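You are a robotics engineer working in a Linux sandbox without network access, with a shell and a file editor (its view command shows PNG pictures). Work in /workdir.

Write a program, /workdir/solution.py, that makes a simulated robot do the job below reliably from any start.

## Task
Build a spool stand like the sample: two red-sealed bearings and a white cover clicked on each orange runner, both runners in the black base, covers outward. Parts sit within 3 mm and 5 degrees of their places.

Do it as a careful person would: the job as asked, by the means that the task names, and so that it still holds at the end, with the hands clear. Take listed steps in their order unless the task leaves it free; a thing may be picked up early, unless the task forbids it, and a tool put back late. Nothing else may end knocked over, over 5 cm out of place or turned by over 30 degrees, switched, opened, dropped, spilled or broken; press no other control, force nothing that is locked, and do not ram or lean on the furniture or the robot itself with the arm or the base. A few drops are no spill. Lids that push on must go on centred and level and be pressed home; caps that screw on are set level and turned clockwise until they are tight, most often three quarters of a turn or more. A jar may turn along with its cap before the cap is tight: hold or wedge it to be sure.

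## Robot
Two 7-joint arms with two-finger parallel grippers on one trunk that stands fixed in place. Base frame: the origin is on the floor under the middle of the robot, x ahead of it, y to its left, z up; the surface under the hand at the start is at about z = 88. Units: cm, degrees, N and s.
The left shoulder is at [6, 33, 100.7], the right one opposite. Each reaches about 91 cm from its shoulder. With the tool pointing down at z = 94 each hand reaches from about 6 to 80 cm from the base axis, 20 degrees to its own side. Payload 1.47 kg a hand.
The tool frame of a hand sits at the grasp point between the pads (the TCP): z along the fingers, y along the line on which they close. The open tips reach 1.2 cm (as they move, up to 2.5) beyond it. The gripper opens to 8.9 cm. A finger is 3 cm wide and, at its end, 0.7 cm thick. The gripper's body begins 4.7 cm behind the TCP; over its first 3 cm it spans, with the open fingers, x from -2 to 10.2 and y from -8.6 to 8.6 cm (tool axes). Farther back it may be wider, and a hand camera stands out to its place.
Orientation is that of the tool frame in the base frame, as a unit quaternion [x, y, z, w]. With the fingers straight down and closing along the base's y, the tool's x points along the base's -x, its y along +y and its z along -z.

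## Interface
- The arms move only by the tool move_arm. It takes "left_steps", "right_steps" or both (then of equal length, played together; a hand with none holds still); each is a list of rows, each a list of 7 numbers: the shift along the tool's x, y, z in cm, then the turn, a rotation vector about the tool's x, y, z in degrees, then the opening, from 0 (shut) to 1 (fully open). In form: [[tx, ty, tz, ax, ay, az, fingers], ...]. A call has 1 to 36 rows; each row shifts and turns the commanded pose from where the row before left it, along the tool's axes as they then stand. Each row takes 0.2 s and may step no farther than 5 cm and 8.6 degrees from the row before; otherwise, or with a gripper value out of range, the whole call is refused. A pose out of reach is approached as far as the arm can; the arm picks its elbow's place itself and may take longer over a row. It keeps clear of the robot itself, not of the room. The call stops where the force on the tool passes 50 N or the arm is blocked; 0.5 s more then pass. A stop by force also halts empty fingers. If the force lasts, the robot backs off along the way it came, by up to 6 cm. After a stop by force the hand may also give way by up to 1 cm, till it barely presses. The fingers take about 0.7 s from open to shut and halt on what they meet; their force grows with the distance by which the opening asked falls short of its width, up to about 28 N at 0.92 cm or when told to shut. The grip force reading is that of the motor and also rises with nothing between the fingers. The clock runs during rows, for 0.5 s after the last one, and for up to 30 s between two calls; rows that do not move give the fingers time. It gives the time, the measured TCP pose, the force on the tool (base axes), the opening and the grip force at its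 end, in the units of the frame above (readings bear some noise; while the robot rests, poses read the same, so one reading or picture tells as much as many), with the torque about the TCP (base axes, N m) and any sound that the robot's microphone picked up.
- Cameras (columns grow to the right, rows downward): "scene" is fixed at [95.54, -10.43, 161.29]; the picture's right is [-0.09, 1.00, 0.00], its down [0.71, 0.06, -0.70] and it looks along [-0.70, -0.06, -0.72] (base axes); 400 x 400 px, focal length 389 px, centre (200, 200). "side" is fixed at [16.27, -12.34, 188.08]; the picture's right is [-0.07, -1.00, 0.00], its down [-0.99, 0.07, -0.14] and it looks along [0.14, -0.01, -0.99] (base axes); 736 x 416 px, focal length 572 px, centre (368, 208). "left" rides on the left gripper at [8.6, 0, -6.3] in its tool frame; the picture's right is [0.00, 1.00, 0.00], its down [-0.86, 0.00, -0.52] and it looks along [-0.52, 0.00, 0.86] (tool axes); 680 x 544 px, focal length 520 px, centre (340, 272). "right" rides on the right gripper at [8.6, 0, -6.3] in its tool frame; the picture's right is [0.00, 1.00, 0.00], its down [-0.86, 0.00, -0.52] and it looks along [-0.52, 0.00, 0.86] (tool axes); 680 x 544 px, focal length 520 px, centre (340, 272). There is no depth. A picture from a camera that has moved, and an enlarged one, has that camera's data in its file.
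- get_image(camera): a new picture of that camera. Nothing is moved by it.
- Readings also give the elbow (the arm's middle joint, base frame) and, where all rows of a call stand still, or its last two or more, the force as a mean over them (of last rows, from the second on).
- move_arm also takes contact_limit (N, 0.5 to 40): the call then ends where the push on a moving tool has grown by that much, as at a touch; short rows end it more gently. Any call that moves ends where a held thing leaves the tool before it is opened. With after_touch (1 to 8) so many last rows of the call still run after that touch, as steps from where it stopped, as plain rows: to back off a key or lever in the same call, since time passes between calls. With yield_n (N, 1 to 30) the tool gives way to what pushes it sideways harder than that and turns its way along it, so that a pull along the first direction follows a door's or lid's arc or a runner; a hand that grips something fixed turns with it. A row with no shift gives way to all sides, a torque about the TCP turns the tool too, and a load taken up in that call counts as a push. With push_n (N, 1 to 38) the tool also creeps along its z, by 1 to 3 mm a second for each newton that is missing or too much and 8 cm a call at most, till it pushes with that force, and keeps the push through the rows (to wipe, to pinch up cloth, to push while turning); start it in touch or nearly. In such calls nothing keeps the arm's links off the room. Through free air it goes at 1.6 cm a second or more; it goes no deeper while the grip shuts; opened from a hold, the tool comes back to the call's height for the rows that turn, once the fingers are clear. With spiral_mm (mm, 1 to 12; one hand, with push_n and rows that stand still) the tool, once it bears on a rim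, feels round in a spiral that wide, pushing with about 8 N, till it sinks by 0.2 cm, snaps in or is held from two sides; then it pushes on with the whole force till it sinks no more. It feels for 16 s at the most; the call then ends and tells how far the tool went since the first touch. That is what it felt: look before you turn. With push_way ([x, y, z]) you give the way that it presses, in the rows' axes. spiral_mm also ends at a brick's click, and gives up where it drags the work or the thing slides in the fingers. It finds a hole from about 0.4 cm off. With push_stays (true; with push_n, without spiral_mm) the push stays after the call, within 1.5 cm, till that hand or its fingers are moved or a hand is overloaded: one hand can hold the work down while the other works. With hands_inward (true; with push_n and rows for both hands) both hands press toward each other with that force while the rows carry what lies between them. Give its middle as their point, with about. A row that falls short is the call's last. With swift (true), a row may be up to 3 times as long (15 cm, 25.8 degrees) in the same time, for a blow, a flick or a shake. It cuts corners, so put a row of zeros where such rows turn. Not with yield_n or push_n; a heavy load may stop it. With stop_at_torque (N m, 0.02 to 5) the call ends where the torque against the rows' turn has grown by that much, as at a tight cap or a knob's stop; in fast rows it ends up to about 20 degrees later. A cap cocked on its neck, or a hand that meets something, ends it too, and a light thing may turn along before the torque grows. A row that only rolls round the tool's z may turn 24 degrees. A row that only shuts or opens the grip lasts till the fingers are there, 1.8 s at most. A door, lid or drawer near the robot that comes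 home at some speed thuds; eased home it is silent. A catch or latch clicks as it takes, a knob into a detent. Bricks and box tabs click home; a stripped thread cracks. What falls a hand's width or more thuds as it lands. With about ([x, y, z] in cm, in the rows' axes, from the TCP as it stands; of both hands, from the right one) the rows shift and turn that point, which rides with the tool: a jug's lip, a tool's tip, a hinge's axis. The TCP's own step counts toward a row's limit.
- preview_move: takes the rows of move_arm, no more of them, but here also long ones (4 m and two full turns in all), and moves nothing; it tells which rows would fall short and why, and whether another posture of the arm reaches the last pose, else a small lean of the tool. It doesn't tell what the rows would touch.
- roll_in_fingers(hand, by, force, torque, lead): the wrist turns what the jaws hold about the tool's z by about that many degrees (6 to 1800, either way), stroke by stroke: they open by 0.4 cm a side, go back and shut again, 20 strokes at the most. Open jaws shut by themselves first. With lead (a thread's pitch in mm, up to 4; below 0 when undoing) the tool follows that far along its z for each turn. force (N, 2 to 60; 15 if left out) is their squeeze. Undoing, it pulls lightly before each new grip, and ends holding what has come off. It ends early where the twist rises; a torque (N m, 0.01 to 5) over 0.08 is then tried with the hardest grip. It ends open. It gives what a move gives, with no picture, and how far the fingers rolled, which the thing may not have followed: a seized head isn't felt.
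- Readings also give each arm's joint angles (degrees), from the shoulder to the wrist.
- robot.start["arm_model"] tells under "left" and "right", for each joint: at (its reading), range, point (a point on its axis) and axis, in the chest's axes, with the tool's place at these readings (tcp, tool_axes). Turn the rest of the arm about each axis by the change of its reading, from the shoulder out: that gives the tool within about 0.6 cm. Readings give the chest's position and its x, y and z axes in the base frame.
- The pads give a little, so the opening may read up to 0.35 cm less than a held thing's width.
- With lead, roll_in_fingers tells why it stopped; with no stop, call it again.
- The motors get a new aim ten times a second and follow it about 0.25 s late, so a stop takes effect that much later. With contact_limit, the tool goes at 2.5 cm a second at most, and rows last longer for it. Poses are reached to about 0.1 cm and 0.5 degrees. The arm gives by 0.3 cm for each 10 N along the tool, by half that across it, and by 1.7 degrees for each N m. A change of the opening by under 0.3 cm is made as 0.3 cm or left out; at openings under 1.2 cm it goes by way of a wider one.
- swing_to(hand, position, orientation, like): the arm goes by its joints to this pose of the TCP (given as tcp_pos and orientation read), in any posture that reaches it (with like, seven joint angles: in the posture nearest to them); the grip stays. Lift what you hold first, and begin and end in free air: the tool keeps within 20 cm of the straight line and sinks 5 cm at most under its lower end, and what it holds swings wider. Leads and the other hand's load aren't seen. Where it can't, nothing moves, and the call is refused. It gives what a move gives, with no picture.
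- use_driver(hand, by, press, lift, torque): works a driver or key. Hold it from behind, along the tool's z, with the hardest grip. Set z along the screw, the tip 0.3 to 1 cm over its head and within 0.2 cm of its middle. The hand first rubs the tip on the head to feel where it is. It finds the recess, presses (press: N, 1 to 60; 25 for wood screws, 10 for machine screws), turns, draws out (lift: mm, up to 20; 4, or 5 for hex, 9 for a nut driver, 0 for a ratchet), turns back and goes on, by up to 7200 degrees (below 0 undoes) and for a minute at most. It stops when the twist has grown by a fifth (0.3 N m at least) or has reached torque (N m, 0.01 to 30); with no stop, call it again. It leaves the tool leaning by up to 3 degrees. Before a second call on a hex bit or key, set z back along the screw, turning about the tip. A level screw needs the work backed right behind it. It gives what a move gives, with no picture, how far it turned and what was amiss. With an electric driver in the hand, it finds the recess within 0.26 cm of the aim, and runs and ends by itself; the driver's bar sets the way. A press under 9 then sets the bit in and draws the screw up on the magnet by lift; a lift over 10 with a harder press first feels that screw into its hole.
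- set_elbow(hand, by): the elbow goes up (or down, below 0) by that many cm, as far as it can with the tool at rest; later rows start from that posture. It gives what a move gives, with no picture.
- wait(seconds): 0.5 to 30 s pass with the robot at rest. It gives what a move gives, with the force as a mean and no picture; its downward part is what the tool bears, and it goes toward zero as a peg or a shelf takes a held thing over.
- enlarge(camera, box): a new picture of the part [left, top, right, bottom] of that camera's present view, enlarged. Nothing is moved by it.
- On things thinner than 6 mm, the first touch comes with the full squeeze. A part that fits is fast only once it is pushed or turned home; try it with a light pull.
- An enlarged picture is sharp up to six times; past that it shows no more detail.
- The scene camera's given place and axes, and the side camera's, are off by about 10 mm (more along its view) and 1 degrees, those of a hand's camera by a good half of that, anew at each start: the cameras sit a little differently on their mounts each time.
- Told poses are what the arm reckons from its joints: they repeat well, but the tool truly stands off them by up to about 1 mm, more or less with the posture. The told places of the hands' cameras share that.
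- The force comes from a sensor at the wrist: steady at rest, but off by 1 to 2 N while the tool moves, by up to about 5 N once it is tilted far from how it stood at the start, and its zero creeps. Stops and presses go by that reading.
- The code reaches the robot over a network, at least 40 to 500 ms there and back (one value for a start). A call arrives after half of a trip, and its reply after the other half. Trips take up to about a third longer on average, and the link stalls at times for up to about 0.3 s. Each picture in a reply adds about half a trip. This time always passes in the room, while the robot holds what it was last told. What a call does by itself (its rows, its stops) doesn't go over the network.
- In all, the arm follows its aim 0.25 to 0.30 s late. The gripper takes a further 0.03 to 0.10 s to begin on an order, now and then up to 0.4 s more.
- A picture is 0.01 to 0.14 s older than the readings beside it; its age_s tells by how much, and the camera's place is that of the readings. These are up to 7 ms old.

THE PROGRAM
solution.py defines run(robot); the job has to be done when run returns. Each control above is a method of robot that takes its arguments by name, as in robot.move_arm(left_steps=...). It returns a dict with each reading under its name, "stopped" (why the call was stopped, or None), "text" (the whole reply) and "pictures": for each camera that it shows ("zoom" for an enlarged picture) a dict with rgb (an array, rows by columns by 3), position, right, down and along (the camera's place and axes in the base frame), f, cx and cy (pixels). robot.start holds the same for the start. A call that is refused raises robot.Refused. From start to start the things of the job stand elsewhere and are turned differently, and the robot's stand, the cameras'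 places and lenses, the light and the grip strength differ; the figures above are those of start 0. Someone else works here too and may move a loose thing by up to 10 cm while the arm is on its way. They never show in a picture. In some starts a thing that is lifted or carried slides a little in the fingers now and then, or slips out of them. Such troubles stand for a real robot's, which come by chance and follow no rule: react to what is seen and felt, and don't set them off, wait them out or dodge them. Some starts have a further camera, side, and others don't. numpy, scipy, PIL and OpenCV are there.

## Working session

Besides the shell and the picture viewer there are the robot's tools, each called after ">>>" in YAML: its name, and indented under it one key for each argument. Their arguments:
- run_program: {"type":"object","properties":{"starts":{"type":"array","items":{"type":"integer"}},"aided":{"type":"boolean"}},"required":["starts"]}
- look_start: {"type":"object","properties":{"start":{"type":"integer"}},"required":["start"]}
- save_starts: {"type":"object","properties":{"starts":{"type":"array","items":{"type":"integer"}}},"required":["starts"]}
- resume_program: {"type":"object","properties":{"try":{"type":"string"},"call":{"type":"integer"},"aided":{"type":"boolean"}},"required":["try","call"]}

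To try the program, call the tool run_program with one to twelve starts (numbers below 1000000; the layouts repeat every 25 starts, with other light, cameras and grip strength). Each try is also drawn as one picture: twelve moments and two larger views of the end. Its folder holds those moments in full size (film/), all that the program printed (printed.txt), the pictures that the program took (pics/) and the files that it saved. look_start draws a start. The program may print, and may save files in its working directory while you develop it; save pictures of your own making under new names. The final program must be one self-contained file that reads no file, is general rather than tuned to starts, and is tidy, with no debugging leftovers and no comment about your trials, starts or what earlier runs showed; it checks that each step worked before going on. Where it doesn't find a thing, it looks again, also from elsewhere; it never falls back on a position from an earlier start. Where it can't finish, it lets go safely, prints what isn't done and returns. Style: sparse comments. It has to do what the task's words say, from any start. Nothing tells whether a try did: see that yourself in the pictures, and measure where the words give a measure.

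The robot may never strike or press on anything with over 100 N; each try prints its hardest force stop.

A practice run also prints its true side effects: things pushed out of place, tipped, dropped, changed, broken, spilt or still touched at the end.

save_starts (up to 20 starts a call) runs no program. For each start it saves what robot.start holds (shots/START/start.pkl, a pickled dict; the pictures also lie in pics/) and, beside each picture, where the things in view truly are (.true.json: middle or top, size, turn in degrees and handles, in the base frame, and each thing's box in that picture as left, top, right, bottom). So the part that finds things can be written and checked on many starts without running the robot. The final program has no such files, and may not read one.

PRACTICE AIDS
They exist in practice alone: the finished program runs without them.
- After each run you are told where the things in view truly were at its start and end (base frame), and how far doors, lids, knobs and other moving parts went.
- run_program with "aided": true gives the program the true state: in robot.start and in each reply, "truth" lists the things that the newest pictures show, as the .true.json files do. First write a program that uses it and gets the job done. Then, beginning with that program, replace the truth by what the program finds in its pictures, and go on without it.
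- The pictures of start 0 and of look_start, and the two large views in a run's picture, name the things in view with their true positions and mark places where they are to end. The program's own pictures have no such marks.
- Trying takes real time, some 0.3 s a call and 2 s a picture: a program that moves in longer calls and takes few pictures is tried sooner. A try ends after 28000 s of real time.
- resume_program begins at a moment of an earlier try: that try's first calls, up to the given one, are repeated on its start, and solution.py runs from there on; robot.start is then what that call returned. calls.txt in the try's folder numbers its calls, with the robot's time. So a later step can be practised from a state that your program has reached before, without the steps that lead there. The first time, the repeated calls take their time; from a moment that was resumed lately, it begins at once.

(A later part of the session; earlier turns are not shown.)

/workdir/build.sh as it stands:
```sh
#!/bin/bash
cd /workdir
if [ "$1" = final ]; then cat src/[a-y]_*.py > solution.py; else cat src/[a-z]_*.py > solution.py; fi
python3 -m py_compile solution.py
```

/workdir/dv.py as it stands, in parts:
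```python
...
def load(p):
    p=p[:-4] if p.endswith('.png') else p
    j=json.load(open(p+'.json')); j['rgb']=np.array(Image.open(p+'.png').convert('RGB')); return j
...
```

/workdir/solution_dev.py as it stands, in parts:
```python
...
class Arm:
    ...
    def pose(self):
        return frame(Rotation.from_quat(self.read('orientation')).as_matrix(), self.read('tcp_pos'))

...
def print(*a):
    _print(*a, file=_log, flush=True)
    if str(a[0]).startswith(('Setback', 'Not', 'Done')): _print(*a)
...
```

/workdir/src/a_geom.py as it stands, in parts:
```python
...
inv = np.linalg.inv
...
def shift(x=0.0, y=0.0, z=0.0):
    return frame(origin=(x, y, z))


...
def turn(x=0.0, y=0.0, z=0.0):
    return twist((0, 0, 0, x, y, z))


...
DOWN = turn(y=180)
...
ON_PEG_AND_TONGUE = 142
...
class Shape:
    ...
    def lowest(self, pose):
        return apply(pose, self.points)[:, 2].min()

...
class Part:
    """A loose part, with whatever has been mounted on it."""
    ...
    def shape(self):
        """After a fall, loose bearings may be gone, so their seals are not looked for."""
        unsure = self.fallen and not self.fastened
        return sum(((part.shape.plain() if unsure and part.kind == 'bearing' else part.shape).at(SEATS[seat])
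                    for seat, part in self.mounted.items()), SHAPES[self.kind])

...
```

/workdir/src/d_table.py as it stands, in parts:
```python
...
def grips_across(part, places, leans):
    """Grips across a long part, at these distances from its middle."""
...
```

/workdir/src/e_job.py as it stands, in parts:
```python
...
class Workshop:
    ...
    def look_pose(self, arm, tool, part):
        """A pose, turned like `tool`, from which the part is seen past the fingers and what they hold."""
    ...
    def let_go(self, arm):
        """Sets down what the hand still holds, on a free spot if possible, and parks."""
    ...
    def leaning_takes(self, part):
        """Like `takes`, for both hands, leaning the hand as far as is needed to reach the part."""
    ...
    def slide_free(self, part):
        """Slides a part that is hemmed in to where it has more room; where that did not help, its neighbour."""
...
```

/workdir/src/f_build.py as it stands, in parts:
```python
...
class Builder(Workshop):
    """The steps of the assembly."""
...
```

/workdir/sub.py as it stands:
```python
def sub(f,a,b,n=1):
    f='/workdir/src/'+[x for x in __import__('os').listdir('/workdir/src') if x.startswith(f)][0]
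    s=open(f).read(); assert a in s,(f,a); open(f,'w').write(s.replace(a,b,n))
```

>>> run_program:
  starts: [1034,1037,1038,1040,1043,1044,1045,1046,1047,1048,1049,1050]
  aided: true

```text
start 1034: the program ran to its end; ended at 175 s after 77 calls; force stops 0; side effects: none; picture: runs/024_start1034/film.png
truly, at the start (base frame, cm): stand base middle [51.2, -6.5, 88.7], turned 57.0 degrees; runner middle [35.4, 15.9, 89.1], turned 73.0 degrees; red-sealed bearing middle [37.4, -10.1, 88.3], turned 62.0 degrees; red-sealed bearing middle [38.7, -3.6, 88.3], turned -101.0 degrees; runner middle [47.6, 13.6, 89.1], turned -75.0 degrees; red-sealed bearing middle [38.0, 1.2, 88.3], turned 158.0 degrees; red-sealed bearing middle [57.0, -19.0, 88.3], turned 125.0 degrees; runner cover middle [34.2, -24.8, 88.5], turned -73.0 degrees; runner cover middle [45.4, -25.1, 88.5], turned 116.0 degrees; sample stand middle [47.0, -41.9, 90.8], turned -125.0 degrees; spares case latch middle [60.6, 22.0, 96.5], slid to 0.0 (shut 0.0, open 2.6); spares case lid middle [66.6, 17.7, 97.7], turned to -0.0 degrees (shut 0.0, open 96.0); spares case middle [66.4, 17.9, 92.4], turned -125.0 degrees; printer door middle [79.3, 2.9, 105.3], turned to 57.1 degrees (shut 0.0, open 100.0)
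truly, at the end (base frame, cm): stand base middle [51.2, -6.5, 88.7], turned 57.0 degrees; runner middle [37.0, 14.1, 89.1], turned 72.0 degrees; red-sealed bearing middle [37.4, -10.1, 88.3], turned 62.0 degrees; red-sealed bearing middle [38.7, -3.6, 88.3], turned -101.0 degrees; runner middle [47.6, 13.6, 89.1], turned -75.0 degrees; red-sealed bearing middle [38.0, 1.2, 88.3], turned 158.0 degrees; red-sealed bearing middle [57.0, -19.0, 88.3], turned 125.0 degrees; runner cover middle [34.2, -24.8, 88.5], turned -73.0 degrees; runner cover middle [45.4, -25.1, 88.5], turned 116.0 degrees; spares case latch middle [60.6, 22.0, 96.5], slid to 0.0 (shut 0.0, open 2.6); sample stand middle [47.0, -41.9, 90.8], turned -125.0 degrees; spares case lid middle [66.6, 17.7, 97.7], turned to -0.0 degrees (shut 0.0, open 96.0); spares case middle [66.4, 17.9, 92.4], turned -125.0 degrees; steel parts dish middle [68.5, 41.5, 90.1], turned -90.0 degrees
truly, parts that move: spares case latch slides from 0 (shut) to 26 (open) mm: 0 at the start, 0 to 0 on the way, 0 at the end; spares case lid turns from 0 (shut) to 96 (open) degrees: -0 at the start, -0 to -0 on the way, -0 at the end; printer door turns from 0 (shut) to 100 (open) degrees: 57.1 at the start, 57.1 to 57.1 on the way, 57.1 at the end; upper lamp neck turns from -25 (shut) to 25 (open) degrees: 0 at the start, 0 to 0 on the way, 0 at the end
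Setback: a runner slipped out of the left hand.
Not: crash ner
    return worth_it and self.relocate(runner, self.arms, suits, staying - 1.0)
                        ~~~~~~~~~~~~~^^^^^^^^^^^^^^^^^^^^^^^^^^^^^^^^^^^^^^^^^
  File "solution.py", line 1600, in relocate
    move = self.best_move(part, self.any_takes(part), near, suits, enough)
                                ~~~~~~~~~~~~~~^^^^^^
  File "solution.py", line 1555, in any_takes
    takes = self.leaning_takes(part)
  File "solution.py", line 1568, in leaning_takes
    takes = self.takes(arm, part, {lean, -lean})
  File "solution.py", line 1549, in takes
    for grip in grips_for(part, leans)]
                ~~~~~~~~~^^^^^^^^^^^^^
  File "solution.py", line 1106, in grips_for
    grips = list(grips_across(part, places + (-4.2, 4.2) * part.askew, leans))
                                             ~~~~~~~~~~~~^~~~~~~~~~~~
TypeError: can't multiply sequence by non-int of type 'numpy.bool'

calls 77 cpu 28 overhang -0.2

start 1037: the program ran to its end; ended at 216 s after 105 calls; force stops 0; side effects: none; picture: runs/024_start1037/film.png
truly, at the start (base frame, cm): stand base middle [77.3, -16.0, 88.7], turned 125.0 degrees; runner middle [53.7, 10.1, 89.1], turned -75.0 degrees; red-sealed bearing middle [58.1, -6.7, 88.3], turned 3.0 degrees; red-sealed bearing middle [51.1, -5.9, 88.3], turned -178.0 degrees; runner middle [64.3, 5.0, 89.1], turned -116.0 degrees; red-sealed bearing middle [70.6, -32.1, 88.3], turned 117.0 degrees; red-sealed bearing middle [64.1, -5.9, 88.3], turned 72.0 degrees; runner cover middle [55.2, -15.8, 88.5], turned -169.0 degrees; runner cover middle [59.3, -30.1, 88.5], turned -114.0 degrees
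truly, at the end (base frame, cm): stand base middle [77.3, -16.0, 88.7], turned 125.0 degrees; runner middle [53.7, 10.1, 89.1], turned -75.0 degrees; red-sealed bearing middle [56.3, 6.4, 89.2], turned -2.0 degrees; red-sealed bearing middle [54.3, 14.6, 89.2], turned 127.0 degrees; runner middle [64.3, 5.0, 89.1], turned -116.0 degrees; red-sealed bearing middle [70.6, -32.1, 88.3], turned 117.0 degrees; red-sealed bearing middle [64.1, -5.9, 88.3], turned 72.0 degrees; runner cover middle [55.0, -15.1, 88.5], turned -165.0 degrees; runner cover middle [59.3, -30.1, 88.5], turned -114.0 degrees; sample stand middle [72.2, -45.2, 90.8], turned -123.0 degrees; printed pulley middle [91.0, -27.0, 88.5], turned -90.0 degrees; printed pulley middle [89.5, -31.2, 88.5], turned -90.0 degrees; spares case latch middle [80.6, 17.0, 96.5], slid to 0.0 (shut 0.0, open 2.6); spares case lid middle [86.6, 12.7, 97.7], turned to -0.0 degrees (shut 0.0, open 96.0); spares case middle [86.4, 12.9, 92.4], turned -125.0 degrees; black fan duct middle [96.6, -9.7, 90.2], turned -99.0 degrees
truly, parts that move: printer door turns from 0 (shut) to 100 (open) degrees: 57.1 at the start, 57.1 to 57.1 on the way, 57.1 at the end; spares case latch slides from 0 (shut) to 26 (open) mm: 0 at the start, 0 to 0 on the way, 0 at the end; spares case lid turns from 0 (shut) to 96 (open) degrees: -0 at the start, -0 to -0 on the way, -0 at the end
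Setback: a bearing slipped out of the left hand.
Setback: a cover slipped out of the right hand.
Not: crash    _run(robot)
    ~~~~^^^^^^^
  File "solution.py", line 2104, in run
    builder.build()
    ~~~~~~~~~~~~~^^
  File "solution.py", line 2083, in build
    self.next_step()
    ~~~~~~~~~~~~~~^^
  File "solution.py", line 2069, in next_step
    if not self.place_runner(runner):
           ~~~~~~~~~~~~~~~~~^^^^^^^^
  File "solution.py", line 1707, in place_runner
    hands[seat] = [arm for arm in self.arms if self.takes(arm, item)] or self.arms
                                               ~~~~~~~~~~^^^^^^^^^^^
  File "solution.py", line 1549, in takes
    for grip in grips_for(part, leans)]
                ~~~~~~~~~^^^^^^^^^^^^^
  File "solution.py", line 1106, in grips_for
    grips = list(grips_across(part, places + (-4.2, 4.2) * part.askew, leans))
                                             ~~~~~~~~~~~~^~~~~~~~~~~~
TypeError: can't multiply sequence by non-int of type 'numpy.bool'

calls 105 cpu 28 overhang -1.0

start 1038: the program ran to its end; ended at 257 s after 142 calls; force stops 0; side effects: none; picture: runs/024_start1038/film.png
truly, at the start (base frame, cm): stand base middle [69.2, -8.4, 88.7], turned -59.0 degrees; runner middle [52.8, 10.7, 89.1], turned -50.0 degrees; red-sealed bearing middle [58.3, -7.3, 88.3], turned -62.0 degrees; red-sealed bearing middle [57.3, -0.7, 88.3], turned 63.0 degrees; runner middle [66.6, 7.2, 89.1], turned -48.0 degrees; red-sealed bearing middle [55.4, -14.7, 88.3], turned -50.0 degrees; red-sealed bearing middle [49.3, -9.8, 88.3], turned -150.0 degrees; runner cover middle [55.9, -23.6, 88.5], turned -91.0 degrees; runner cover middle [69.4, -23.0, 88.5], turned 8.0 degrees
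truly, at the end (base frame, cm): stand base middle [69.2, -8.4, 88.7], turned -59.0 degrees; runner middle [53.0, 10.6, 89.1], turned -50.0 degrees; red-sealed bearing middle [57.0, 8.5, 89.2], turned -45.0 degrees; red-sealed bearing middle [51.6, 14.9, 89.2], turned -31.0 degrees; runner middle [66.6, 7.4, 89.1], turned -44.0 degrees; red-sealed bearing middle [55.4, -14.7, 88.3], turned -50.0 degrees; red-sealed bearing middle [49.3, -9.8, 88.3], turned -150.0 degrees; runner cover middle [53.5, 11.0, 90.2], turned -50.0 degrees; runner cover middle [69.4, -23.0, 88.5], turned 8.0 degrees; spares case lid middle [86.6, 17.7, 97.7], turned to -0.0 degrees (shut 0.0, open 96.0); printer door middle [99.3, 2.9, 105.3], turned to 57.1 degrees (shut 0.0, open 100.0); printed pulley middle [91.0, -22.0, 88.5], turned -90.0 degrees; sample stand middle [62.6, -38.0, 90.8], turned -139.0 degrees; printed pulley middle [89.5, -26.2, 88.5], turned -90.0 degrees
truly, parts that move: spares case latch slides from 0 (shut) to 26 (open) mm: 0 at the start, 0 to 0 on the way, 0 at the end; spares case lid turns from 0 (shut) to 96 (open) degrees: -0 at the start, -0 to -0 on the way, -0 at the end; printer door turns from 0 (shut) to 100 (open) degrees: 57.1 at the start, 57.1 to 57.1 on the way, 57.1 at the end; lamp key slides from 0 (shut) to 2 (open) mm: -0 at the start, -0 to -0 on the way, -0 at the end
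Setback: a bearing slipped out of the right hand.
Setback: a cover slipped out of the right hand.
Setback: a runner slipped out of the left hand.
Not: crash ner
    return worth_it and self.relocate(runner, self.arms, suits, staying - 1.0)
                        ~~~~~~~~~~~~~^^^^^^^^^^^^^^^^^^^^^^^^^^^^^^^^^^^^^^^^^
  File "solution.py", line 1600, in relocate
    move = self.best_move(part, self.any_takes(part), near, suits, enough)
                                ~~~~~~~~~~~~~~^^^^^^
  File "solution.py", line 1555, in any_takes
    takes = self.leaning_takes(part)
  File "solution.py", line 1568, in leaning_takes
    takes = self.takes(arm, part, {lean, -lean})
  File "solution.py", line 1549, in takes
    for grip in grips_for(part, leans)]
                ~~~~~~~~~^^^^^^^^^^^^^
  File "solution.py", line 1106, in grips_for
    grips = list(grips_across(part, places + (-4.2, 4.2) * part.askew, leans))
                                             ~~~~~~~~~~~~^~~~~~~~~~~~
TypeError: can't multiply sequence by non-int of type 'numpy.bool'

calls 142 cpu 35 overhang -1.1

start 1040: the program ran to its end; ended at 259 s after 129 calls; force stops 0; side effects: none; picture: runs/024_start1040/film.png
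truly, at the start (base frame, cm): stand base middle [71.0, -17.6, 88.7], turned -25.0 degrees; runner middle [49.3, -2.0, 89.1], turned 116.0 degrees; red-sealed bearing middle [57.1, -9.7, 88.3], turned -14.0 degrees; red-sealed bearing middle [51.4, -20.6, 88.3], turned 94.0 degrees; runner middle [59.6, 0.4, 89.1], turned -87.0 degrees; red-sealed bearing middle [65.4, -7.0, 88.3], turned 28.0 degrees; red-sealed bearing middle [66.5, -31.3, 88.3], turned 120.0 degrees; runner cover middle [50.4, -33.6, 88.5], turned -103.0 degrees; runner cover middle [60.8, -32.7, 88.5], turned -93.0 degrees; spares case latch middle [75.6, 12.0, 96.5], slid to 0.0 (shut 0.0, open 2.6); spares case lid middle [81.6, 7.7, 97.7], turned to -0.0 degrees (shut 0.0, open 96.0); sample stand middle [64.3, -50.6, 90.8], turned -130.0 degrees; spares case middle [81.4, 7.9, 92.4], turned -125.0 degrees
truly, at the end (base frame, cm): stand base middle [71.0, -17.6, 88.7], turned -25.0 degrees; runner middle [49.3, -2.1, 89.1], turned 115.0 degrees; red-sealed bearing middle [49.5, -6.6, 89.2], turned 32.0 degrees; red-sealed bearing middle [51.4, -20.6, 88.3], turned 94.0 degrees; runner middle [59.7, 0.4, 89.1], turned -87.0 degrees; red-sealed bearing middle [46.0, 1.0, 89.2], turned 41.0 degrees; red-sealed bearing middle [66.5, -31.3, 88.3], turned 120.0 degrees; runner cover middle [55.3, -2.3, 88.5], turned 102.0 degrees; runner cover middle [60.8, -32.7, 88.5], turned -93.0 degrees; spares case latch middle [75.6, 12.0, 96.5], slid to 0.0 (shut 0.0, open 2.6); spares case lid middle [81.6, 7.7, 97.7], turned to -0.0 degrees (shut 0.0, open 96.0); spares case middle [81.4, 7.9, 92.4], turned -125.0 degrees; black fan duct middle [91.6, -14.7, 90.2], turned -99.0 degrees; printer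 door middle [94.3, -7.1, 105.3], turned to 57.1 degrees (shut 0.0, open 100.0); round rubber mat middle [96.0, -4.6, 88.2], turned -90.0 degrees; printed pulley middle [86.0, -32.0, 88.5], turned -90.0 degrees
truly, parts that move: spares case latch slides from 0 (shut) to 26 (open) mm: 0 at the start, 0 to 0 on the way, 0 at the end; spares case lid turns from 0 (shut) to 96 (open) degrees: -0 at the start, -0 to -0 on the way, -0 at the end; printer door turns from 0 (shut) to 100 (open) degrees: 57.1 at the start, 57.1 to 57.1 on the way, 57.1 at the end
Setback: a bearing slipped out of the right hand.
Setback: a cover slipped out of the right hand.
Not: crash    _run(robot)
    ~~~~^^^^^^^
  File "solution.py", line 2104, in run
    builder.build()
    ~~~~~~~~~~~~~^^
  File "solution.py", line 2083, in build
    self.next_step()
    ~~~~~~~~~~~~~~^^
  File "solution.py", line 2069, in next_step
    if not self.place_runner(runner):
           ~~~~~~~~~~~~~~~~~^^^^^^^^
  File "solution.py", line 1707, in place_runner
    hands[seat] = [arm for arm in self.arms if self.takes(arm, item)] or self.arms
                                               ~~~~~~~~~~^^^^^^^^^^^
  File "solution.py", line 1549, in takes
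    for grip in grips_for(part, leans)]
                ~~~~~~~~~^^^^^^^^^^^^^
  File "solution.py", line 1106, in grips_for
    grips = list(grips_across(part, places + (-4.2, 4.2) * part.askew, leans))
                                             ~~~~~~~~~~~~^~~~~~~~~~~~
TypeError: can't multiply sequence by non-int of type 'numpy.bool'

calls 129 cpu 42 overhang 0.3

start 1043: the program ran to its end; ended at 303 s after 160 calls; force stops 0; side effects: none; picture: runs/024_start1043/film.png
truly, at the start (base frame, cm): stand base middle [47.6, -10.5, 88.7], turned 89.0 degrees; runner middle [33.7, 5.9, 89.1], turned -95.0 degrees; red-sealed bearing middle [63.5, -6.8, 88.3], turned 51.0 degrees; red-sealed bearing middle [37.1, 17.0, 88.3], turned 127.0 degrees; runner middle [49.6, 7.5, 89.1], turned -91.0 degrees; red-sealed bearing middle [42.8, 2.5, 88.3], turned 47.0 degrees; red-sealed bearing middle [56.4, -6.6, 88.3], turned -179.0 degrees; runner cover middle [37.7, -20.9, 88.5], turned 83.0 degrees; runner cover middle [50.5, -26.4, 88.5], turned -63.0 degrees; spares case latch middle [60.6, 22.0, 96.5], slid to 0.0 (shut 0.0, open 2.6); spares case lid middle [66.6, 17.7, 97.7], turned to -0.0 degrees (shut 0.0, open 96.0); sample stand middle [49.9, -41.6, 90.8], turned -130.0 degrees; spares case middle [66.4, 17.9, 92.4], turned -125.0 degrees; printer door middle [79.3, 2.9, 105.3], turned to 57.1 degrees (shut 0.0, open 100.0); printed pulley middle [69.5, -26.2, 88.5], turned -90.0 degrees
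truly, at the end (base frame, cm): stand base middle [47.6, -10.5, 88.7], turned 89.0 degrees; runner middle [34.0, 5.7, 89.1], turned -95.0 degrees; red-sealed bearing middle [63.5, -6.8, 88.3], turned 51.0 degrees; red-sealed bearing middle [35.3, 1.4, 89.2], turned 103.0 degrees; runner middle [50.2, 7.5, 89.1], turned -88.0 degrees; red-sealed bearing middle [36.0, 9.8, 89.2], turned -50.0 degrees; red-sealed bearing middle [56.4, -6.6, 88.3], turned -179.0 degrees; runner cover middle [34.5, 5.7, 90.2], turned -95.0 degrees; runner cover middle [50.5, -26.4, 88.5], turned -63.0 degrees; spares case latch middle [60.6, 22.0, 96.5], slid to 0.0 (shut 0.0, open 2.6); spares case lid middle [66.6, 17.7, 97.7], turned to -0.0 degrees (shut 0.0, open 96.0); spares case middle [66.4, 17.9, 92.4], turned -125.0 degrees; printer door middle [79.3, 2.9, 105.3], turned to 57.1 degrees (shut 0.0, open 100.0); black fan duct middle [76.6, -4.7, 90.2], turned -99.0 degrees; sample stand middle [49.9, -41.6, 90.8], turned -130.0 degrees; round rubber mat middle [81.0, 5.4, 88.2], turned -90.0 degrees
truly, parts that move: spares case latch slides from 0 (shut) to 26 (open) mm: 0 at the start, 0 to 0 on the way, 0 at the end; spares case lid turns from 0 (shut) to 96 (open) degrees: -0 at the start, -0 to -0 on the way, -0 at the end; printer door turns from 0 (shut) to 100 (open) degrees: 57.1 at the start, 57.1 to 57.1 on the way, 57.1 at the end
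Setback: a bearing slipped out of the right hand.
Setback: a cover slipped out of the right hand.
Setback: a runner slipped out of the right hand.
Not: crash ner
    return worth_it and self.relocate(runner, self.arms, suits, staying - 1.0)
                        ~~~~~~~~~~~~~^^^^^^^^^^^^^^^^^^^^^^^^^^^^^^^^^^^^^^^^^
  File "solution.py", line 1600, in relocate
    move = self.best_move(part, self.any_takes(part), near, suits, enough)
                                ~~~~~~~~~~~~~~^^^^^^
  File "solution.py", line 1555, in any_takes
    takes = self.leaning_takes(part)
  File "solution.py", line 1568, in leaning_takes
    takes = self.takes(arm, part, {lean, -lean})
  File "solution.py", line 1549, in takes
    for grip in grips_for(part, leans)]
                ~~~~~~~~~^^^^^^^^^^^^^
  File "solution.py", line 1106, in grips_for
    grips = list(grips_across(part, places + (-4.2, 4.2) * part.askew, leans))
                                             ~~~~~~~~~~~~^~~~~~~~~~~~
TypeError: can't multiply sequence by non-int of type 'numpy.bool'

calls 160 cpu 40 overhang 0.3

start 1044: the program ran to its end; ended at 239 s after 128 calls; force stops 0; side effects: none; picture: runs/024_start1044/film.png
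truly, at the start (base frame, cm): stand base middle [54.1, -12.5, 88.7], turned 8.0 degrees; runner middle [34.7, 20.4, 89.1], turned 120.0 degrees; red-sealed bearing middle [48.9, 1.9, 88.3], turned 128.0 degrees; red-sealed bearing middle [32.8, -8.5, 88.3], turned -9.0 degrees; runner middle [49.0, 12.0, 89.1], turned -99.0 degrees; red-sealed bearing middle [37.1, -3.3, 88.3], turned 149.0 degrees; red-sealed bearing middle [41.3, 2.4, 88.3], turned -110.0 degrees; runner cover middle [36.0, -18.3, 88.5], turned -90.0 degrees; runner cover middle [51.9, -22.6, 88.5], turned 172.0 degrees; spares case latch middle [60.6, 22.0, 96.5], slid to 0.0 (shut 0.0, open 2.6); sample stand middle [46.3, -40.7, 90.8], turned -111.0 degrees; spares case lid middle [66.6, 17.7, 97.7], turned to -0.0 degrees (shut 0.0, open 96.0); spares case middle [66.4, 17.9, 92.4], turned -125.0 degrees; printed pulley middle [69.5, -26.2, 88.5], turned -90.0 degrees; printed pulley middle [71.0, -22.0, 88.5], turned -90.0 degrees
truly, at the end (base frame, cm): stand base middle [54.1, -12.5, 88.7], turned 8.0 degrees; runner middle [34.8, 20.4, 89.1], turned 120.0 degrees; red-sealed bearing middle [31.2, 23.2, 89.2], turned 138.0 degrees; red-sealed bearing middle [32.8, -8.5, 88.3], turned -9.0 degrees; runner middle [49.0, 12.0, 89.1], turned -99.0 degrees; red-sealed bearing middle [37.1, -3.3, 88.3], turned 149.0 degrees; red-sealed bearing middle [35.5, 15.9, 89.2], turned -141.0 degrees; runner cover middle [36.7, -18.3, 88.5], turned -90.0 degrees; runner cover middle [51.9, -22.6, 88.5], turned 172.0 degrees; sample stand middle [46.3, -40.7, 90.8], turned -111.0 degrees; blue plug middle [34.7, 49.9, 88.5], turned -90.0 degrees; printed pulley middle [69.5, -26.2, 88.5], turned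 -90.0 degrees; printed pulley middle [71.0, -22.0, 88.5], turned -90.0 degrees; spares case latch middle [60.6, 22.0, 96.5], slid to 0.0 (shut 0.0, open 2.6); ball bearing middle [72.8, -31.2, 88.3], turned -90.0 degrees; ball bearing middle [71.3, -35.4, 88.3], turned -90.0 degrees
truly, parts that move: spares case latch slides from 0 (shut) to 26 (open) mm: 0 at the start, 0 to 0 on the way, 0 at the end; spares case lid turns from 0 (shut) to 96 (open) degrees: -0 at the start, -0 to -0 on the way, -0 at the end; printer door turns from 0 (shut) to 100 (open) degrees: 57.1 at the start, 57.1 to 57.1 on the way, 57.1 at the end
Setback: a bearing slipped out of the left hand.
Setback: a cover slipped out of the left hand.
Not: crash    _run(robot)
    ~~~~^^^^^^^
  File "solution.py", line 2104, in run
    builder.build()
    ~~~~~~~~~~~~~^^
  File "solution.py", line 2083, in build
    self.next_step()
    ~~~~~~~~~~~~~~^^
  File "solution.py", line 2069, in next_step
    if not self.place_runner(runner):
           ~~~~~~~~~~~~~~~~~^^^^^^^^
  File "solution.py", line 1707, in place_runner
    hands[seat] = [arm for arm in self.arms if self.takes(arm, item)] or self.arms
                                               ~~~~~~~~~~^^^^^^^^^^^
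  File "solution.py", line 1549, in takes
    for grip in grips_for(part, leans)]
                ~~~~~~~~~^^^^^^^^^^^^^
  File "solution.py", line 1106, in grips_for
    grips = list(grips_across(part, places + (-4.2, 4.2) * part.askew, leans))
                                             ~~~~~~~~~~~~^~~~~~~~~~~~
TypeError: can't multiply sequence by non-int of type 'numpy.bool'

calls 128 cpu 29 overhang -0.2

start 1045: the program ran to its end; ended at 149 s after 64 calls; force stops 0; side effects: none; picture: runs/024_start1045/film.png
truly, at the start (base frame, cm): stand base middle [70.2, -13.6, 88.7], turned -139.0 degrees; runner middle [51.9, 22.5, 89.1], turned -28.0 degrees; red-sealed bearing middle [60.6, -2.0, 88.3], turned -63.0 degrees; red-sealed bearing middle [51.8, 4.1, 88.3], turned 118.0 degrees; runner middle [60.4, 9.1, 89.1], turned -72.0 degrees; red-sealed bearing middle [54.9, -2.5, 88.3], turned 76.0 degrees; red-sealed bearing middle [67.1, -26.1, 88.3], turned -46.0 degrees; runner cover middle [50.4, -26.2, 88.5], turned -83.0 degrees; runner cover middle [57.0, -23.7, 88.5], turned -86.0 degrees; sample stand middle [53.2, -41.2, 90.8], turned -130.0 degrees
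truly, at the end (base frame, cm): stand base middle [70.2, -13.6, 88.7], turned -139.0 degrees; runner middle [52.0, 22.5, 89.1], turned -28.0 degrees; red-sealed bearing middle [60.6, -2.0, 88.3], turned -63.0 degrees; red-sealed bearing middle [51.8, 4.1, 88.3], turned 118.0 degrees; runner middle [60.4, 9.1, 89.1], turned -72.0 degrees; red-sealed bearing middle [54.9, -2.5, 88.3], turned 76.0 degrees; red-sealed bearing middle [67.1, -26.1, 88.3], turned -46.0 degrees; runner cover middle [50.4, -26.2, 88.5], turned -83.0 degrees; runner cover middle [57.0, -23.7, 88.5], turned -86.0 degrees; spares case latch middle [75.6, 22.0, 96.5], slid to 0.0 (shut 0.0, open 2.6); blue plug middle [49.7, 49.9, 88.5], turned -90.0 degrees; spares case lid middle [81.6, 17.7, 97.7], turned to -0.0 degrees (shut 0.0, open 96.0); spares case middle [81.4, 17.9, 92.4], turned -125.0 degrees; sample stand middle [53.2, -41.2, 90.8], turned -130.0 degrees; steel parts dish middle [83.5, 41.5, 90.1], turned -90.0 degrees
truly, parts that move: printer door turns from 0 (shut) to 100 (open) degrees: 57.1 at the start, 57.1 to 57.1 on the way, 57.1 at the end; spares case latch slides from 0 (shut) to 26 (open) mm: 0 at the start, 0 to 0 on the way, 0 at the end; spares case lid turns from 0 (shut) to 96 (open) degrees: -0 at the start, -0 to -0 on the way, -0 at the end
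Setback: a runner slipped out of the left hand.
Not: crash ner
    return worth_it and self.relocate(runner, self.arms, suits, staying - 1.0)
                        ~~~~~~~~~~~~~^^^^^^^^^^^^^^^^^^^^^^^^^^^^^^^^^^^^^^^^^
  File "solution.py", line 1600, in relocate
    move = self.best_move(part, self.any_takes(part), near, suits, enough)
                                ~~~~~~~~~~~~~~^^^^^^
  File "solution.py", line 1555, in any_takes
    takes = self.leaning_takes(part)
  File "solution.py", line 1568, in leaning_takes
    takes = self.takes(arm, part, {lean, -lean})
  File "solution.py", line 1549, in takes
    for grip in grips_for(part, leans)]
                ~~~~~~~~~^^^^^^^^^^^^^
  File "solution.py", line 1106, in grips_for
    grips = list(grips_across(part, places + (-4.2, 4.2) * part.askew, leans))
                                             ~~~~~~~~~~~~^~~~~~~~~~~~
TypeError: can't multiply sequence by non-int of type 'numpy.bool'

calls 64 cpu 29 overhang -1.8

start 1046: the program ran to its end; ended at 245 s after 138 calls; force stops 0; side effects: none; picture: runs/024_start1046/film.png
truly, at the start (base frame, cm): stand base middle [81.3, -6.0, 88.7], turned 104.0 degrees; runner middle [55.7, 11.1, 89.1], turned 81.0 degrees; red-sealed bearing middle [54.0, -20.7, 88.3], turned -108.0 degrees; red-sealed bearing middle [51.2, -6.3, 88.3], turned 175.0 degrees; runner middle [64.7, 8.2, 89.1], turned -80.0 degrees; red-sealed bearing middle [65.1, -6.0, 88.3], turned -57.0 degrees; red-sealed bearing middle [68.9, -14.6, 88.3], turned -18.0 degrees; runner cover middle [57.8, -14.3, 88.5], turned -175.0 degrees; runner cover middle [65.4, -24.2, 88.5], turned 170.0 degrees; sample stand middle [61.1, -38.2, 90.8], turned -98.0 degrees
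truly, at the end (base frame, cm): stand base middle [81.3, -6.0, 88.7], turned 104.0 degrees; runner middle [55.1, 11.3, 89.1], turned 85.0 degrees; red-sealed bearing middle [54.0, -20.7, 88.3], turned -108.0 degrees; red-sealed bearing middle [53.0, 7.2, 89.2], turned -170.0 degrees; runner middle [64.7, 8.2, 89.1], turned -80.0 degrees; red-sealed bearing middle [53.8, 15.6, 89.2], turned -142.0 degrees; red-sealed bearing middle [68.9, -14.6, 88.3], turned -18.0 degrees; runner cover middle [57.9, -14.9, 88.5], turned -175.0 degrees; runner cover middle [65.4, -24.2, 88.5], turned 170.0 degrees; sample stand middle [61.1, -38.2, 90.8], turned -98.0 degrees; printed pulley middle [89.5, -26.2, 88.5], turned -90.0 degrees; printed pulley middle [91.0, -22.0, 88.5], turned -90.0 degrees; blue plug middle [54.7, 49.9, 88.5], turned -90.0 degrees; black fan duct middle [96.6, -4.7, 90.2], turned -99.0 degrees; spares case latch middle [80.6, 22.0, 96.5], slid to 0.0 (shut 0.0, open 2.6); spares case lid middle [86.6, 17.7, 97.7], turned to -0.0 degrees (shut 0.0, open 96.0)
truly, parts that move: spares case latch slides from 0 (shut) to 26 (open) mm: 0 at the start, 0 to 0 on the way, 0 at the end; spares case lid turns from 0 (shut) to 96 (open) degrees: -0 at the start, -0 to -0 on the way, -0 at the end; printer door turns from 0 (shut) to 100 (open) degrees: 57.1 at the start, 57.1 to 57.1 on the way, 57.1 at the end
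Setback: a runner slipped out of the right hand.
Setback: a bearing slipped out of the left hand.
Setback: a cover slipped out of the right hand.
Not: crash    _run(robot)
    ~~~~^^^^^^^
  File "solution.py", line 2104, in run
    builder.build()
    ~~~~~~~~~~~~~^^
  File "solution.py", line 2083, in build
    self.next_step()
    ~~~~~~~~~~~~~~^^
  File "solution.py", line 2069, in next_step
    if not self.place_runner(runner):
           ~~~~~~~~~~~~~~~~~^^^^^^^^
  File "solution.py", line 1707, in place_runner
    hands[seat] = [arm for arm in self.arms if self.takes(arm, item)] or self.arms
                                               ~~~~~~~~~~^^^^^^^^^^^
  File "solution.py", line 1549, in takes
    for grip in grips_for(part, leans)]
                ~~~~~~~~~^^^^^^^^^^^^^
  File "solution.py", line 1106, in grips_for
    grips = list(grips_across(part, places + (-4.2, 4.2) * part.askew, leans))
                                             ~~~~~~~~~~~~^~~~~~~~~~~~
TypeError: can't multiply sequence by non-int of type 'numpy.bool'

calls 138 cpu 37 overhang -1.6

start 1047: the program ran to its end; ended at 251 s after 120 calls; force stops 0; side effects: none; picture: runs/024_start1047/film.png
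truly, at the start (base frame, cm): stand base middle [63.4, -5.4, 88.7], turned 93.0 degrees; runner middle [45.2, 1.5, 89.1], turned -56.0 degrees; red-sealed bearing middle [42.5, -17.1, 88.3], turned -26.0 degrees; red-sealed bearing middle [40.8, -29.0, 88.3], turned 121.0 degrees; runner middle [56.9, 14.0, 89.1], turned -106.0 degrees; red-sealed bearing middle [43.7, -8.5, 88.3], turned -9.0 degrees; red-sealed bearing middle [41.7, 11.5, 88.3], turned -118.0 degrees; runner cover middle [65.1, -21.1, 88.5], turned 94.0 degrees; runner cover middle [52.7, -22.3, 88.5], turned -50.0 degrees; sample stand middle [51.1, -42.3, 90.8], turned -119.0 degrees; spares case latch middle [70.6, 22.0, 96.5], slid to 0.0 (shut 0.0, open 2.6)
truly, at the end (base frame, cm): stand base middle [63.4, -5.4, 88.7], turned 93.0 degrees; runner middle [51.4, 0.1, 89.1], turned -52.0 degrees; red-sealed bearing middle [42.5, -17.1, 88.3], turned -26.0 degrees; red-sealed bearing middle [40.8, -29.0, 88.3], turned 121.0 degrees; runner middle [56.9, 14.0, 89.1], turned -106.0 degrees; red-sealed bearing middle [50.2, 4.5, 89.2], turned 46.0 degrees; red-sealed bearing middle [55.4, -2.2, 89.2], turned -113.0 degrees; runner cover middle [65.1, -21.1, 88.5], turned 94.0 degrees; runner cover middle [53.1, -21.9, 88.5], turned -53.0 degrees; sample stand middle [51.1, -42.3, 90.8], turned -119.0 degrees; printed pulley middle [79.5, -26.2, 88.5], turned -90.0 degrees; printed pulley middle [81.0, -22.0, 88.5], turned -90.0 degrees; blue plug middle [44.7, 49.9, 88.5], turned -90.0 degrees; ball bearing middle [82.8, -31.2, 88.3], turned -90.0 degrees; ball bearing middle [81.3, -35.4, 88.3], turned -90.0 degrees; black fan duct middle [86.6, -4.7, 90.2], turned -99.0 degrees
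truly, parts that move: spares case latch slides from 0 (shut) to 26 (open) mm: 0 at the start, 0 to 0 on the way, 0 at the end; upper lamp neck turns from -25 (shut) to 25 (open) degrees: 0 at the start, 0 to 0 on the way, 0 at the end; spares case lid turns from 0 (shut) to 96 (open) degrees: -0 at the start, -0 to -0 on the way, -0 at the end; printer door turns from 0 (shut) to 100 (open) degrees: 57.1 at the start, 57.1 to 57.1 on the way, 57.1 at the end
Setback: a bearing slipped out of the right hand.
Setback: a cover slipped out of the right hand.
Not: crash    _run(robot)
    ~~~~^^^^^^^
  File "solution.py", line 2104, in run
    builder.build()
    ~~~~~~~~~~~~~^^
  File "solution.py", line 2083, in build
    self.next_step()
    ~~~~~~~~~~~~~~^^
  File "solution.py", line 2069, in next_step
    if not self.place_runner(runner):
           ~~~~~~~~~~~~~~~~~^^^^^^^^
  File "solution.py", line 1707, in place_runner
    hands[seat] = [arm for arm in self.arms if self.takes(arm, item)] or self.arms
                                               ~~~~~~~~~~^^^^^^^^^^^
  File "solution.py", line 1549, in takes
    for grip in grips_for(part, leans)]
                ~~~~~~~~~^^^^^^^^^^^^^
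  File "solution.py", line 1106, in grips_for
    grips = list(grips_across(part, places + (-4.2, 4.2) * part.askew, leans))
                                             ~~~~~~~~~~~~^~~~~~~~~~~~
TypeError: can't multiply sequence by non-int of type 'numpy.bool'

calls 120 cpu 33 overhang -1.3

start 1048: the program ran to its end; ended at 555 s after 291 calls; force stops 1, the hardest at 50 N; side effects: none; picture: runs/024_start1048/film.png
truly, at the start (base frame, cm): stand base middle [70.7, -29.6, 88.7], turned -175.0 degrees; runner middle [50.5, -3.0, 89.1], turned 88.0 degrees; red-sealed bearing middle [55.2, -13.5, 88.3], turned -4.0 degrees; red-sealed bearing middle [56.5, 16.2, 88.3], turned -140.0 degrees; runner middle [62.9, 3.4, 89.1], turned -78.0 degrees; red-sealed bearing middle [56.9, -7.8, 88.3], turned 54.0 degrees; red-sealed bearing middle [57.5, -24.8, 88.3], turned -23.0 degrees; runner cover middle [66.2, -14.0, 88.5], turned -170.0 degrees; runner cover middle [54.9, -30.8, 88.5], turned -174.0 degrees; sample stand middle [59.9, -45.1, 90.8], turned -144.0 degrees
truly, at the end (base frame, cm): stand base middle [70.7, -29.7, 88.7], turned -175.0 degrees; runner middle [70.6, -27.6, 90.8], turned -175.0 degrees; red-sealed bearing middle [66.4, -27.9, 92.4], turned -175.0 degrees; red-sealed bearing middle [72.6, -20.3, 89.2], turned -52.0 degrees; runner middle [68.3, -19.1, 89.1], turned -174.0 degrees; red-sealed bearing middle [74.7, -27.2, 92.4], turned -175.0 degrees; red-sealed bearing middle [64.3, -21.2, 89.2], turned 127.0 degrees; runner cover middle [70.5, -26.6, 91.3], turned -175.0 degrees; runner cover middle [68.3, -19.7, 90.2], turned -174.0 degrees; printed pulley middle [84.5, -31.2, 88.5], turned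 -90.0 degrees; printed pulley middle [86.0, -27.0, 88.5], turned -90.0 degrees; sample stand middle [59.9, -45.1, 90.8], turned -144.0 degrees; ball bearing middle [87.8, -36.2, 88.3], turned -90.0 degrees; ball bearing middle [86.3, -40.4, 88.3], turned -90.0 degrees; lamp key middle [96.7, -40.7, 90.3], slid to -0.0 (shut 0.0, open 0.2); lower lamp neck middle [99.7, -38.3, 98.6], turned to 0.0 degrees (shut -60.0, open 60.0)
truly, parts that move: printer door turns from 0 (shut) to 100 (open) degrees: 57.1 at the start, 57.1 to 57.1 on the way, 57.1 at the end; spares case latch slides from 0 (shut) to 26 (open) mm: 0 at the start, 0 to 0 on the way, 0 at the end; spares case lid turns from 0 (shut) to 96 (open) degrees: -0 at the start, -0 to -0 on the way, -0 at the end; lamp key slides from 0 (shut) to 2 (open) mm: -0 at the start, -0 to -0 on the way, -0 at the end; lower lamp neck turns from -60 (shut) to 60 (open) degrees: 0 at the start, 0 to 0 on the way, 0 at the end
Setback: a bearing slipped out of the right hand.
Setback: a runner slipped out of the left hand.
Setback: a runner slipped out of the right hand.
Not: crash        ~~^^^^^^^^^^^^^^^
  File "solution.py", line 1959, in free_ends
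    if not self.relocate(part, [arm], suits):
           ~~~~~~~~~~~~~^^^^^^^^^^^^^^^^^^^^
  File "solution.py", line 1600, in relocate
    move = self.best_move(part, self.any_takes(part), near, suits, enough)
                                ~~~~~~~~~~~~~~^^^^^^
  File "solution.py", line 1555, in any_takes
    takes = self.leaning_takes(part)
  File "solution.py", line 1568, in leaning_takes
    takes = self.takes(arm, part, {lean, -lean})
  File "solution.py", line 1549, in takes
    for grip in grips_for(part, leans)]
                ~~~~~~~~~^^^^^^^^^^^^^
  File "solution.py", line 1106, in grips_for
    grips = list(grips_across(part, places + (-4.2, 4.2) * part.askew, leans))
                                             ~~~~~~~~~~~~^~~~~~~~~~~~
TypeError: can't multiply sequence by non-int of type 'numpy.bool'

calls 291 cpu 64 overhang -0.0

start 1049: the program ran to its end; ended at 381 s after 212 calls; force stops 0; side effects: none; picture: runs/024_start1049/film.png
truly, at the start (base frame, cm): stand base middle [72.3, -9.7, 88.7], turned -7.0 degrees; runner middle [55.5, 14.1, 89.1], turned -82.0 degrees; red-sealed bearing middle [61.0, -3.1, 88.3], turned -98.0 degrees; red-sealed bearing middle [61.5, -12.1, 88.3], turned -38.0 degrees; runner middle [66.6, 9.4, 89.1], turned -110.0 degrees; red-sealed bearing middle [51.4, -18.7, 88.3], turned 55.0 degrees; red-sealed bearing middle [64.9, -18.4, 88.3], turned 166.0 degrees; runner cover middle [56.3, -28.2, 88.5], turned -117.0 degrees; runner cover middle [71.6, -24.9, 88.5], turned 113.0 degrees
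truly, at the end (base frame, cm): stand base middle [72.3, -9.7, 88.7], turned -7.0 degrees; runner middle [53.8, 6.1, 89.1], turned -81.0 degrees; red-sealed bearing middle [54.8, 10.5, 89.2], turned -179.0 degrees; red-sealed bearing middle [56.1, 2.2, 89.2], turned -95.0 degrees; runner middle [53.1, -6.1, 89.1], turned -140.0 degrees; red-sealed bearing middle [57.4, -4.7, 89.2], turned 59.0 degrees; red-sealed bearing middle [50.9, -10.1, 89.2], turned -147.0 degrees; runner cover middle [54.3, 6.2, 90.2], turned -81.0 degrees; runner cover middle [71.8, -24.5, 88.5], turned 117.0 degrees; sample stand middle [72.4, -44.1, 90.8], turned -114.0 degrees; blue plug middle [54.7, 44.9, 88.5], turned -90.0 degrees; printer door middle [99.3, -2.1, 105.3], turned to 57.1 degrees (shut 0.0, open 100.0); spares case lid middle [86.6, 12.7, 97.7], turned to -0.0 degrees (shut 0.0, open 96.0); spares case middle [86.4, 12.9, 92.4], turned -125.0 degrees; spares case latch middle [80.6, 17.0, 96.5], slid to 0.0 (shut 0.0, open 2.6)
truly, parts that move: printer door turns from 0 (shut) to 100 (open) degrees: 57.1 at the start, 57.1 to 57.1 on the way, 57.1 at the end; spares case latch slides from 0 (shut) to 26 (open) mm: 0 at the start, 0 to 0 on the way, 0 at the end; spares case lid turns from 0 (shut) to 96 (open) degrees: -0 at the start, -0 to -0 on the way, -0 at the end
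Setback: a runner slipped out of the left hand.
Setback: a bearing slipped out of the left hand.
Setback: a cover slipped out of the right hand.
Not: crash    _run(robot)
    ~~~~^^^^^^^
  File "solution.py", line 2104, in run
    builder.build()
    ~~~~~~~~~~~~~^^
  File "solution.py", line 2083, in build
    self.next_step()
    ~~~~~~~~~~~~~~^^
  File "solution.py", line 2069, in next_step
    if not self.place_runner(runner):
           ~~~~~~~~~~~~~~~~~^^^^^^^^
  File "solution.py", line 1707, in place_runner
    hands[seat] = [arm for arm in self.arms if self.takes(arm, item)] or self.arms
                                               ~~~~~~~~~~^^^^^^^^^^^
  File "solution.py", line 1549, in takes
    for grip in grips_for(part, leans)]
                ~~~~~~~~~^^^^^^^^^^^^^
  File "solution.py", line 1106, in grips_for
    grips = list(grips_across(part, places + (-4.2, 4.2) * part.askew, leans))
                                             ~~~~~~~~~~~~^~~~~~~~~~~~
TypeError: can't multiply sequence by non-int of type 'numpy.bool'

calls 212 cpu 37 overhang -0.8

start 1050: the program ran to its end; ended at 247 s after 117 calls; force stops 0; side effects: none; picture: runs/024_start1050/film.png
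truly, at the start (base frame, cm): stand base middle [40.3, -16.2, 88.7], turned 86.0 degrees; runner middle [29.6, -0.4, 89.1], turned -116.0 degrees; red-sealed bearing middle [31.6, -43.3, 88.3], turned 8.0 degrees; red-sealed bearing middle [27.3, 17.2, 88.3], turned 62.0 degrees; runner middle [44.8, 10.0, 89.1], turned -91.0 degrees; red-sealed bearing middle [37.9, -1.5, 88.3], turned -121.0 degrees; red-sealed bearing middle [29.1, -14.8, 88.3], turned 55.0 degrees; runner cover middle [28.6, -24.6, 88.5], turned 41.0 degrees; runner cover middle [54.6, -18.4, 88.5], turned -14.0 degrees; sample stand middle [40.7, -47.0, 90.8], turned -110.0 degrees; ball bearing middle [66.3, -40.4, 88.3], turned -90.0 degrees; printed pulley middle [64.5, -31.2, 88.5], turned -90.0 degrees; ball bearing middle [67.8, -36.2, 88.3], turned -90.0 degrees; spares case latch middle [55.6, 17.0, 96.5], slid to 0.0 (shut 0.0, open 2.6); pliers middle [72.0, -49.8, 88.8], turned -10.0 degrees; spares case lid middle [61.6, 12.7, 97.7], turned to -0.0 degrees (shut 0.0, open 96.0)
truly, at the end (base frame, cm): stand base middle [40.3, -16.2, 88.7], turned 86.0 degrees; runner middle [29.7, -0.4, 89.1], turned -116.0 degrees; red-sealed bearing middle [31.6, -43.3, 88.3], turned 8.0 degrees; red-sealed bearing middle [27.3, 17.2, 88.3], turned 62.0 degrees; runner middle [44.8, 10.0, 89.1], turned -91.0 degrees; red-sealed bearing middle [33.0, 2.6, 89.2], turned -124.0 degrees; red-sealed bearing middle [29.3, -4.9, 89.2], turned 24.0 degrees; runner cover middle [28.6, -24.6, 88.5], turned 41.0 degrees; runner cover middle [34.2, -6.6, 88.5], turned -124.0 degrees; blue plug middle [29.6, 44.9, 88.5], turned -90.0 degrees; spares case latch middle [55.6, 17.0, 96.5], slid to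 0.0 (shut 0.0, open 2.6); spares case lid middle [61.6, 12.7, 97.7], turned to -0.0 degrees (shut 0.0, open 96.0); spares case middle [61.4, 12.9, 92.4], turned -125.0 degrees; black fan duct middle [71.6, -9.7, 90.2], turned -99.0 degrees; printed pulley middle [66.0, -27.0, 88.5], turned -90.0 degrees; printed pulley middle [64.5, -31.2, 88.5], turned -90.0 degrees
truly, parts that move: spares case latch slides from 0 (shut) to 26 (open) mm: 0 at the start, 0 to 0 on the way, 0 at the end; spares case lid turns from 0 (shut) to 96 (open) degrees: -0 at the start, -0 to -0 on the way, -0 at the end; printer door turns from 0 (shut) to 100 (open) degrees: 57.1 at the start, 57.1 to 57.1 on the way, 57.1 at the end; upper lamp neck turns from -25 (shut) to 25 (open) degrees: 0 at the start, 0 to 0 on the way, 0 at the end
Setback: a bearing slipped out of the right hand.
Setback: a cover slipped out of the left hand.
Not: crash    _run(robot)
    ~~~~^^^^^^^
  File "solution.py", line 2104, in run
    builder.build()
    ~~~~~~~~~~~~~^^
  File "solution.py", line 2083, in build
    self.next_step()
    ~~~~~~~~~~~~~~^^
  File "solution.py", line 2069, in next_step
    if not self.place_runner(runner):
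           ~~~~~~~~~~~~~~~~~^^^^^^^^
  File "solution.py", line 1707, in place_runner
    hands[seat] = [arm for arm in self.arms if self.takes(arm, item)] or self.arms
                                               ~~~~~~~~~~^^^^^^^^^^^
  File "solution.py", line 1549, in takes
    for grip in grips_for(part, leans)]
                ~~~~~~~~~^^^^^^^^^^^^^
  File "solution.py", line 1106, in grips_for
    grips = list(grips_across(part, places + (-4.2, 4.2) * part.askew, leans))
                                             ~~~~~~~~~~~~^~~~~~~~~~~~
TypeError: can't multiply sequence by non-int of type 'numpy.bool'

calls 117 cpu 32 overhang 0.3
```

```bash
cd /workdir && python3 - <<'E'
from sub import sub
sub('a', "return self.fallen and bool(-0.97 < upright < 0.993 or lift > 0.28)", "return self.fallen and (-0.97 < upright < 0.993 or lift > 0.28)")
sub('d', """    grips = list(grips_across(part, places + (-4.2, 4.2) * part.askew, leans))
""", """    grips = list(grips_across(part, (*places, -4.2, 4.2) if part.askew else places, leans))
""")
sub('a', """        is_open = self.kind == 'runner' and not self.fastened
        return [turn(x=angle) for angle in (0, 180, 90, -90) + (ON_PEG_AND_TONGUE,) * is_open]""",
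"""        tilted = [ON_PEG_AND_TONGUE] if self.kind == 'runner' and not self.fastened else []
        return [turn(x=angle) for angle in (0, 180, 90, -90, *tilted)]""")
sub('f', """    for arm in sorted(builder.arms, key=lambda arm: arm.load is not None):
        builder.let_go(arm)""", """    finally:
        for arm in sorted(builder.arms, key=lambda arm: arm.load is not None):
            builder.let_go(arm)""")
sub('z', "traceback.format_exc()[-900:]", "traceback.format_exc()[-330:]")
E
./build.sh; python3 - <<'E'
from dv import *
d=pickle.load(open('shots/13/start.pkl','rb'))
class R:
    start=d
    class Refused(Exception): pass
w=Builder(R()); w.floor.coarse[:]=0; w.floor.edge=43.
base=Part('base',shift(63.0,-12,88)@turn(z=122.8))
r=Part('runner'); r.fastened=True; r.fallen=np.True_; r.mounted={'axle 1':Part('bearing'),'axle 2':Part('bearing'),'cover':Part('cover')}
r.pose=shift(57.73,-18.49,90.19)@turn(z=123.7)@turn(x=-153.8)
print(r.centre, r.shape.lowest(r.pose), r.askew)
w.parts=[base,r]
for c,a,g in w.leaning_takes(r): print(round(c,1),a.side,g.width,g.lean,(r.pose@g.tool)[:3,3])
w.drag=lambda a,p,way: print('drag',p.kind,way)
w.slide_free(r); w.slide_free(r)
c=Part('cover',shift(55,-1,91.7)@turn(z=93)@turn(x=-90)); c.fallen=True; w.parts.append(c)
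for co,a,g in w.leaning_takes(c): print(round(co,1),a.side,g.width,g.lean,(c.pose@g.tool)[:3,3])
a=w.arms[1]; a.load=c; a.hold=inv(g.tool); a.wood=np.zeros(3)
print(w.look_pose(a,DOWN,base)[:3,3])
E
```

```text
[ 58.27  -18.13   88.645] 86.411838374508 True
5.5 right 4.361524847101717 -22 [ 61.174 -21.633  90.7  ]
5.5 right 4.361524847101717 22 [ 61.174 -21.633  90.7  ]
6.1 right 4.361524847101717 -22 [ 61.174 -21.633  90.85 ]
6.1 right 4.361524847101717 22 [ 61.174 -21.633  90.85 ]
drag runner [-2.598 -1.5    0.   ]
drag base [1.5   2.598 0.   ]
0.1 left 1.1000000000000003 0 [54.451 -1.029 91.589]
0.4 left 1.1000000000000003 0 [54.514 -2.227 91.589]
0.4 left 1.1000000000000003 0 [54.388  0.17  91.589]
0.5 left 1.1000000000000003 0 [54.451 -1.029 91.589]
0.1 right 1.1000000000000003 0 [54.451 -1.029 91.589]
0.4 right 1.1000000000000003 0 [54.388  0.17  91.589]
0.4 right 1.1000000000000003 0 [54.451 -1.029 91.589]
0.4 right 1.1000000000000003 0 [54.514 -2.227 91.589]
[ 61.5   -3.5  101.75]
```

```bash
cd /workdir && python3 - <<'E'
from dv import *
d=pickle.load(open('shots/13/start.pkl','rb'))
class R:
    start=d
    class Refused(Exception): pass
w=Builder(R()); w.floor.coarse[:]=0; w.floor.edge=43.
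base=Part('base',shift(63.0,-12,88)@turn(z=122.8))
r=Part('runner'); r.fastened=True; r.fallen=np.True_; r.mounted={'axle 1':Part('bearing'),'axle 2':Part('bearing'),'cover':Part('cover')}
r.pose=shift(57.73,-18.49,90.19)@turn(z=123.7)@turn(x=153.8)
print(r.centre, r.shape.lowest(r.pose), r.askew)
w.parts=[base,r]
for c,a,g in w.leaning_takes(r): print(round(c,1),a.side,g.width,g.lean,(r.pose@g.tool)[:3,3])
E
```

```text
[ 59.078 -17.591  89.762] 88.0365799127816 True
2.7 left 4.361524847101717 12 [ 57.366 -14.014  92.344]
3.3 left 4.361524847101717 12 [ 57.366 -14.014  92.944]
0.7 right 5.327146094308433 0 [ 59.143 -17.548  92.024]
0.7 right 5.327146094308433 0 [ 59.143 -17.548  92.024]
0.9 right 5.327146094308433 0 [ 59.697 -18.38   92.024]
0.9 right 5.327146094308433 0 [ 58.588 -16.716  92.024]
```

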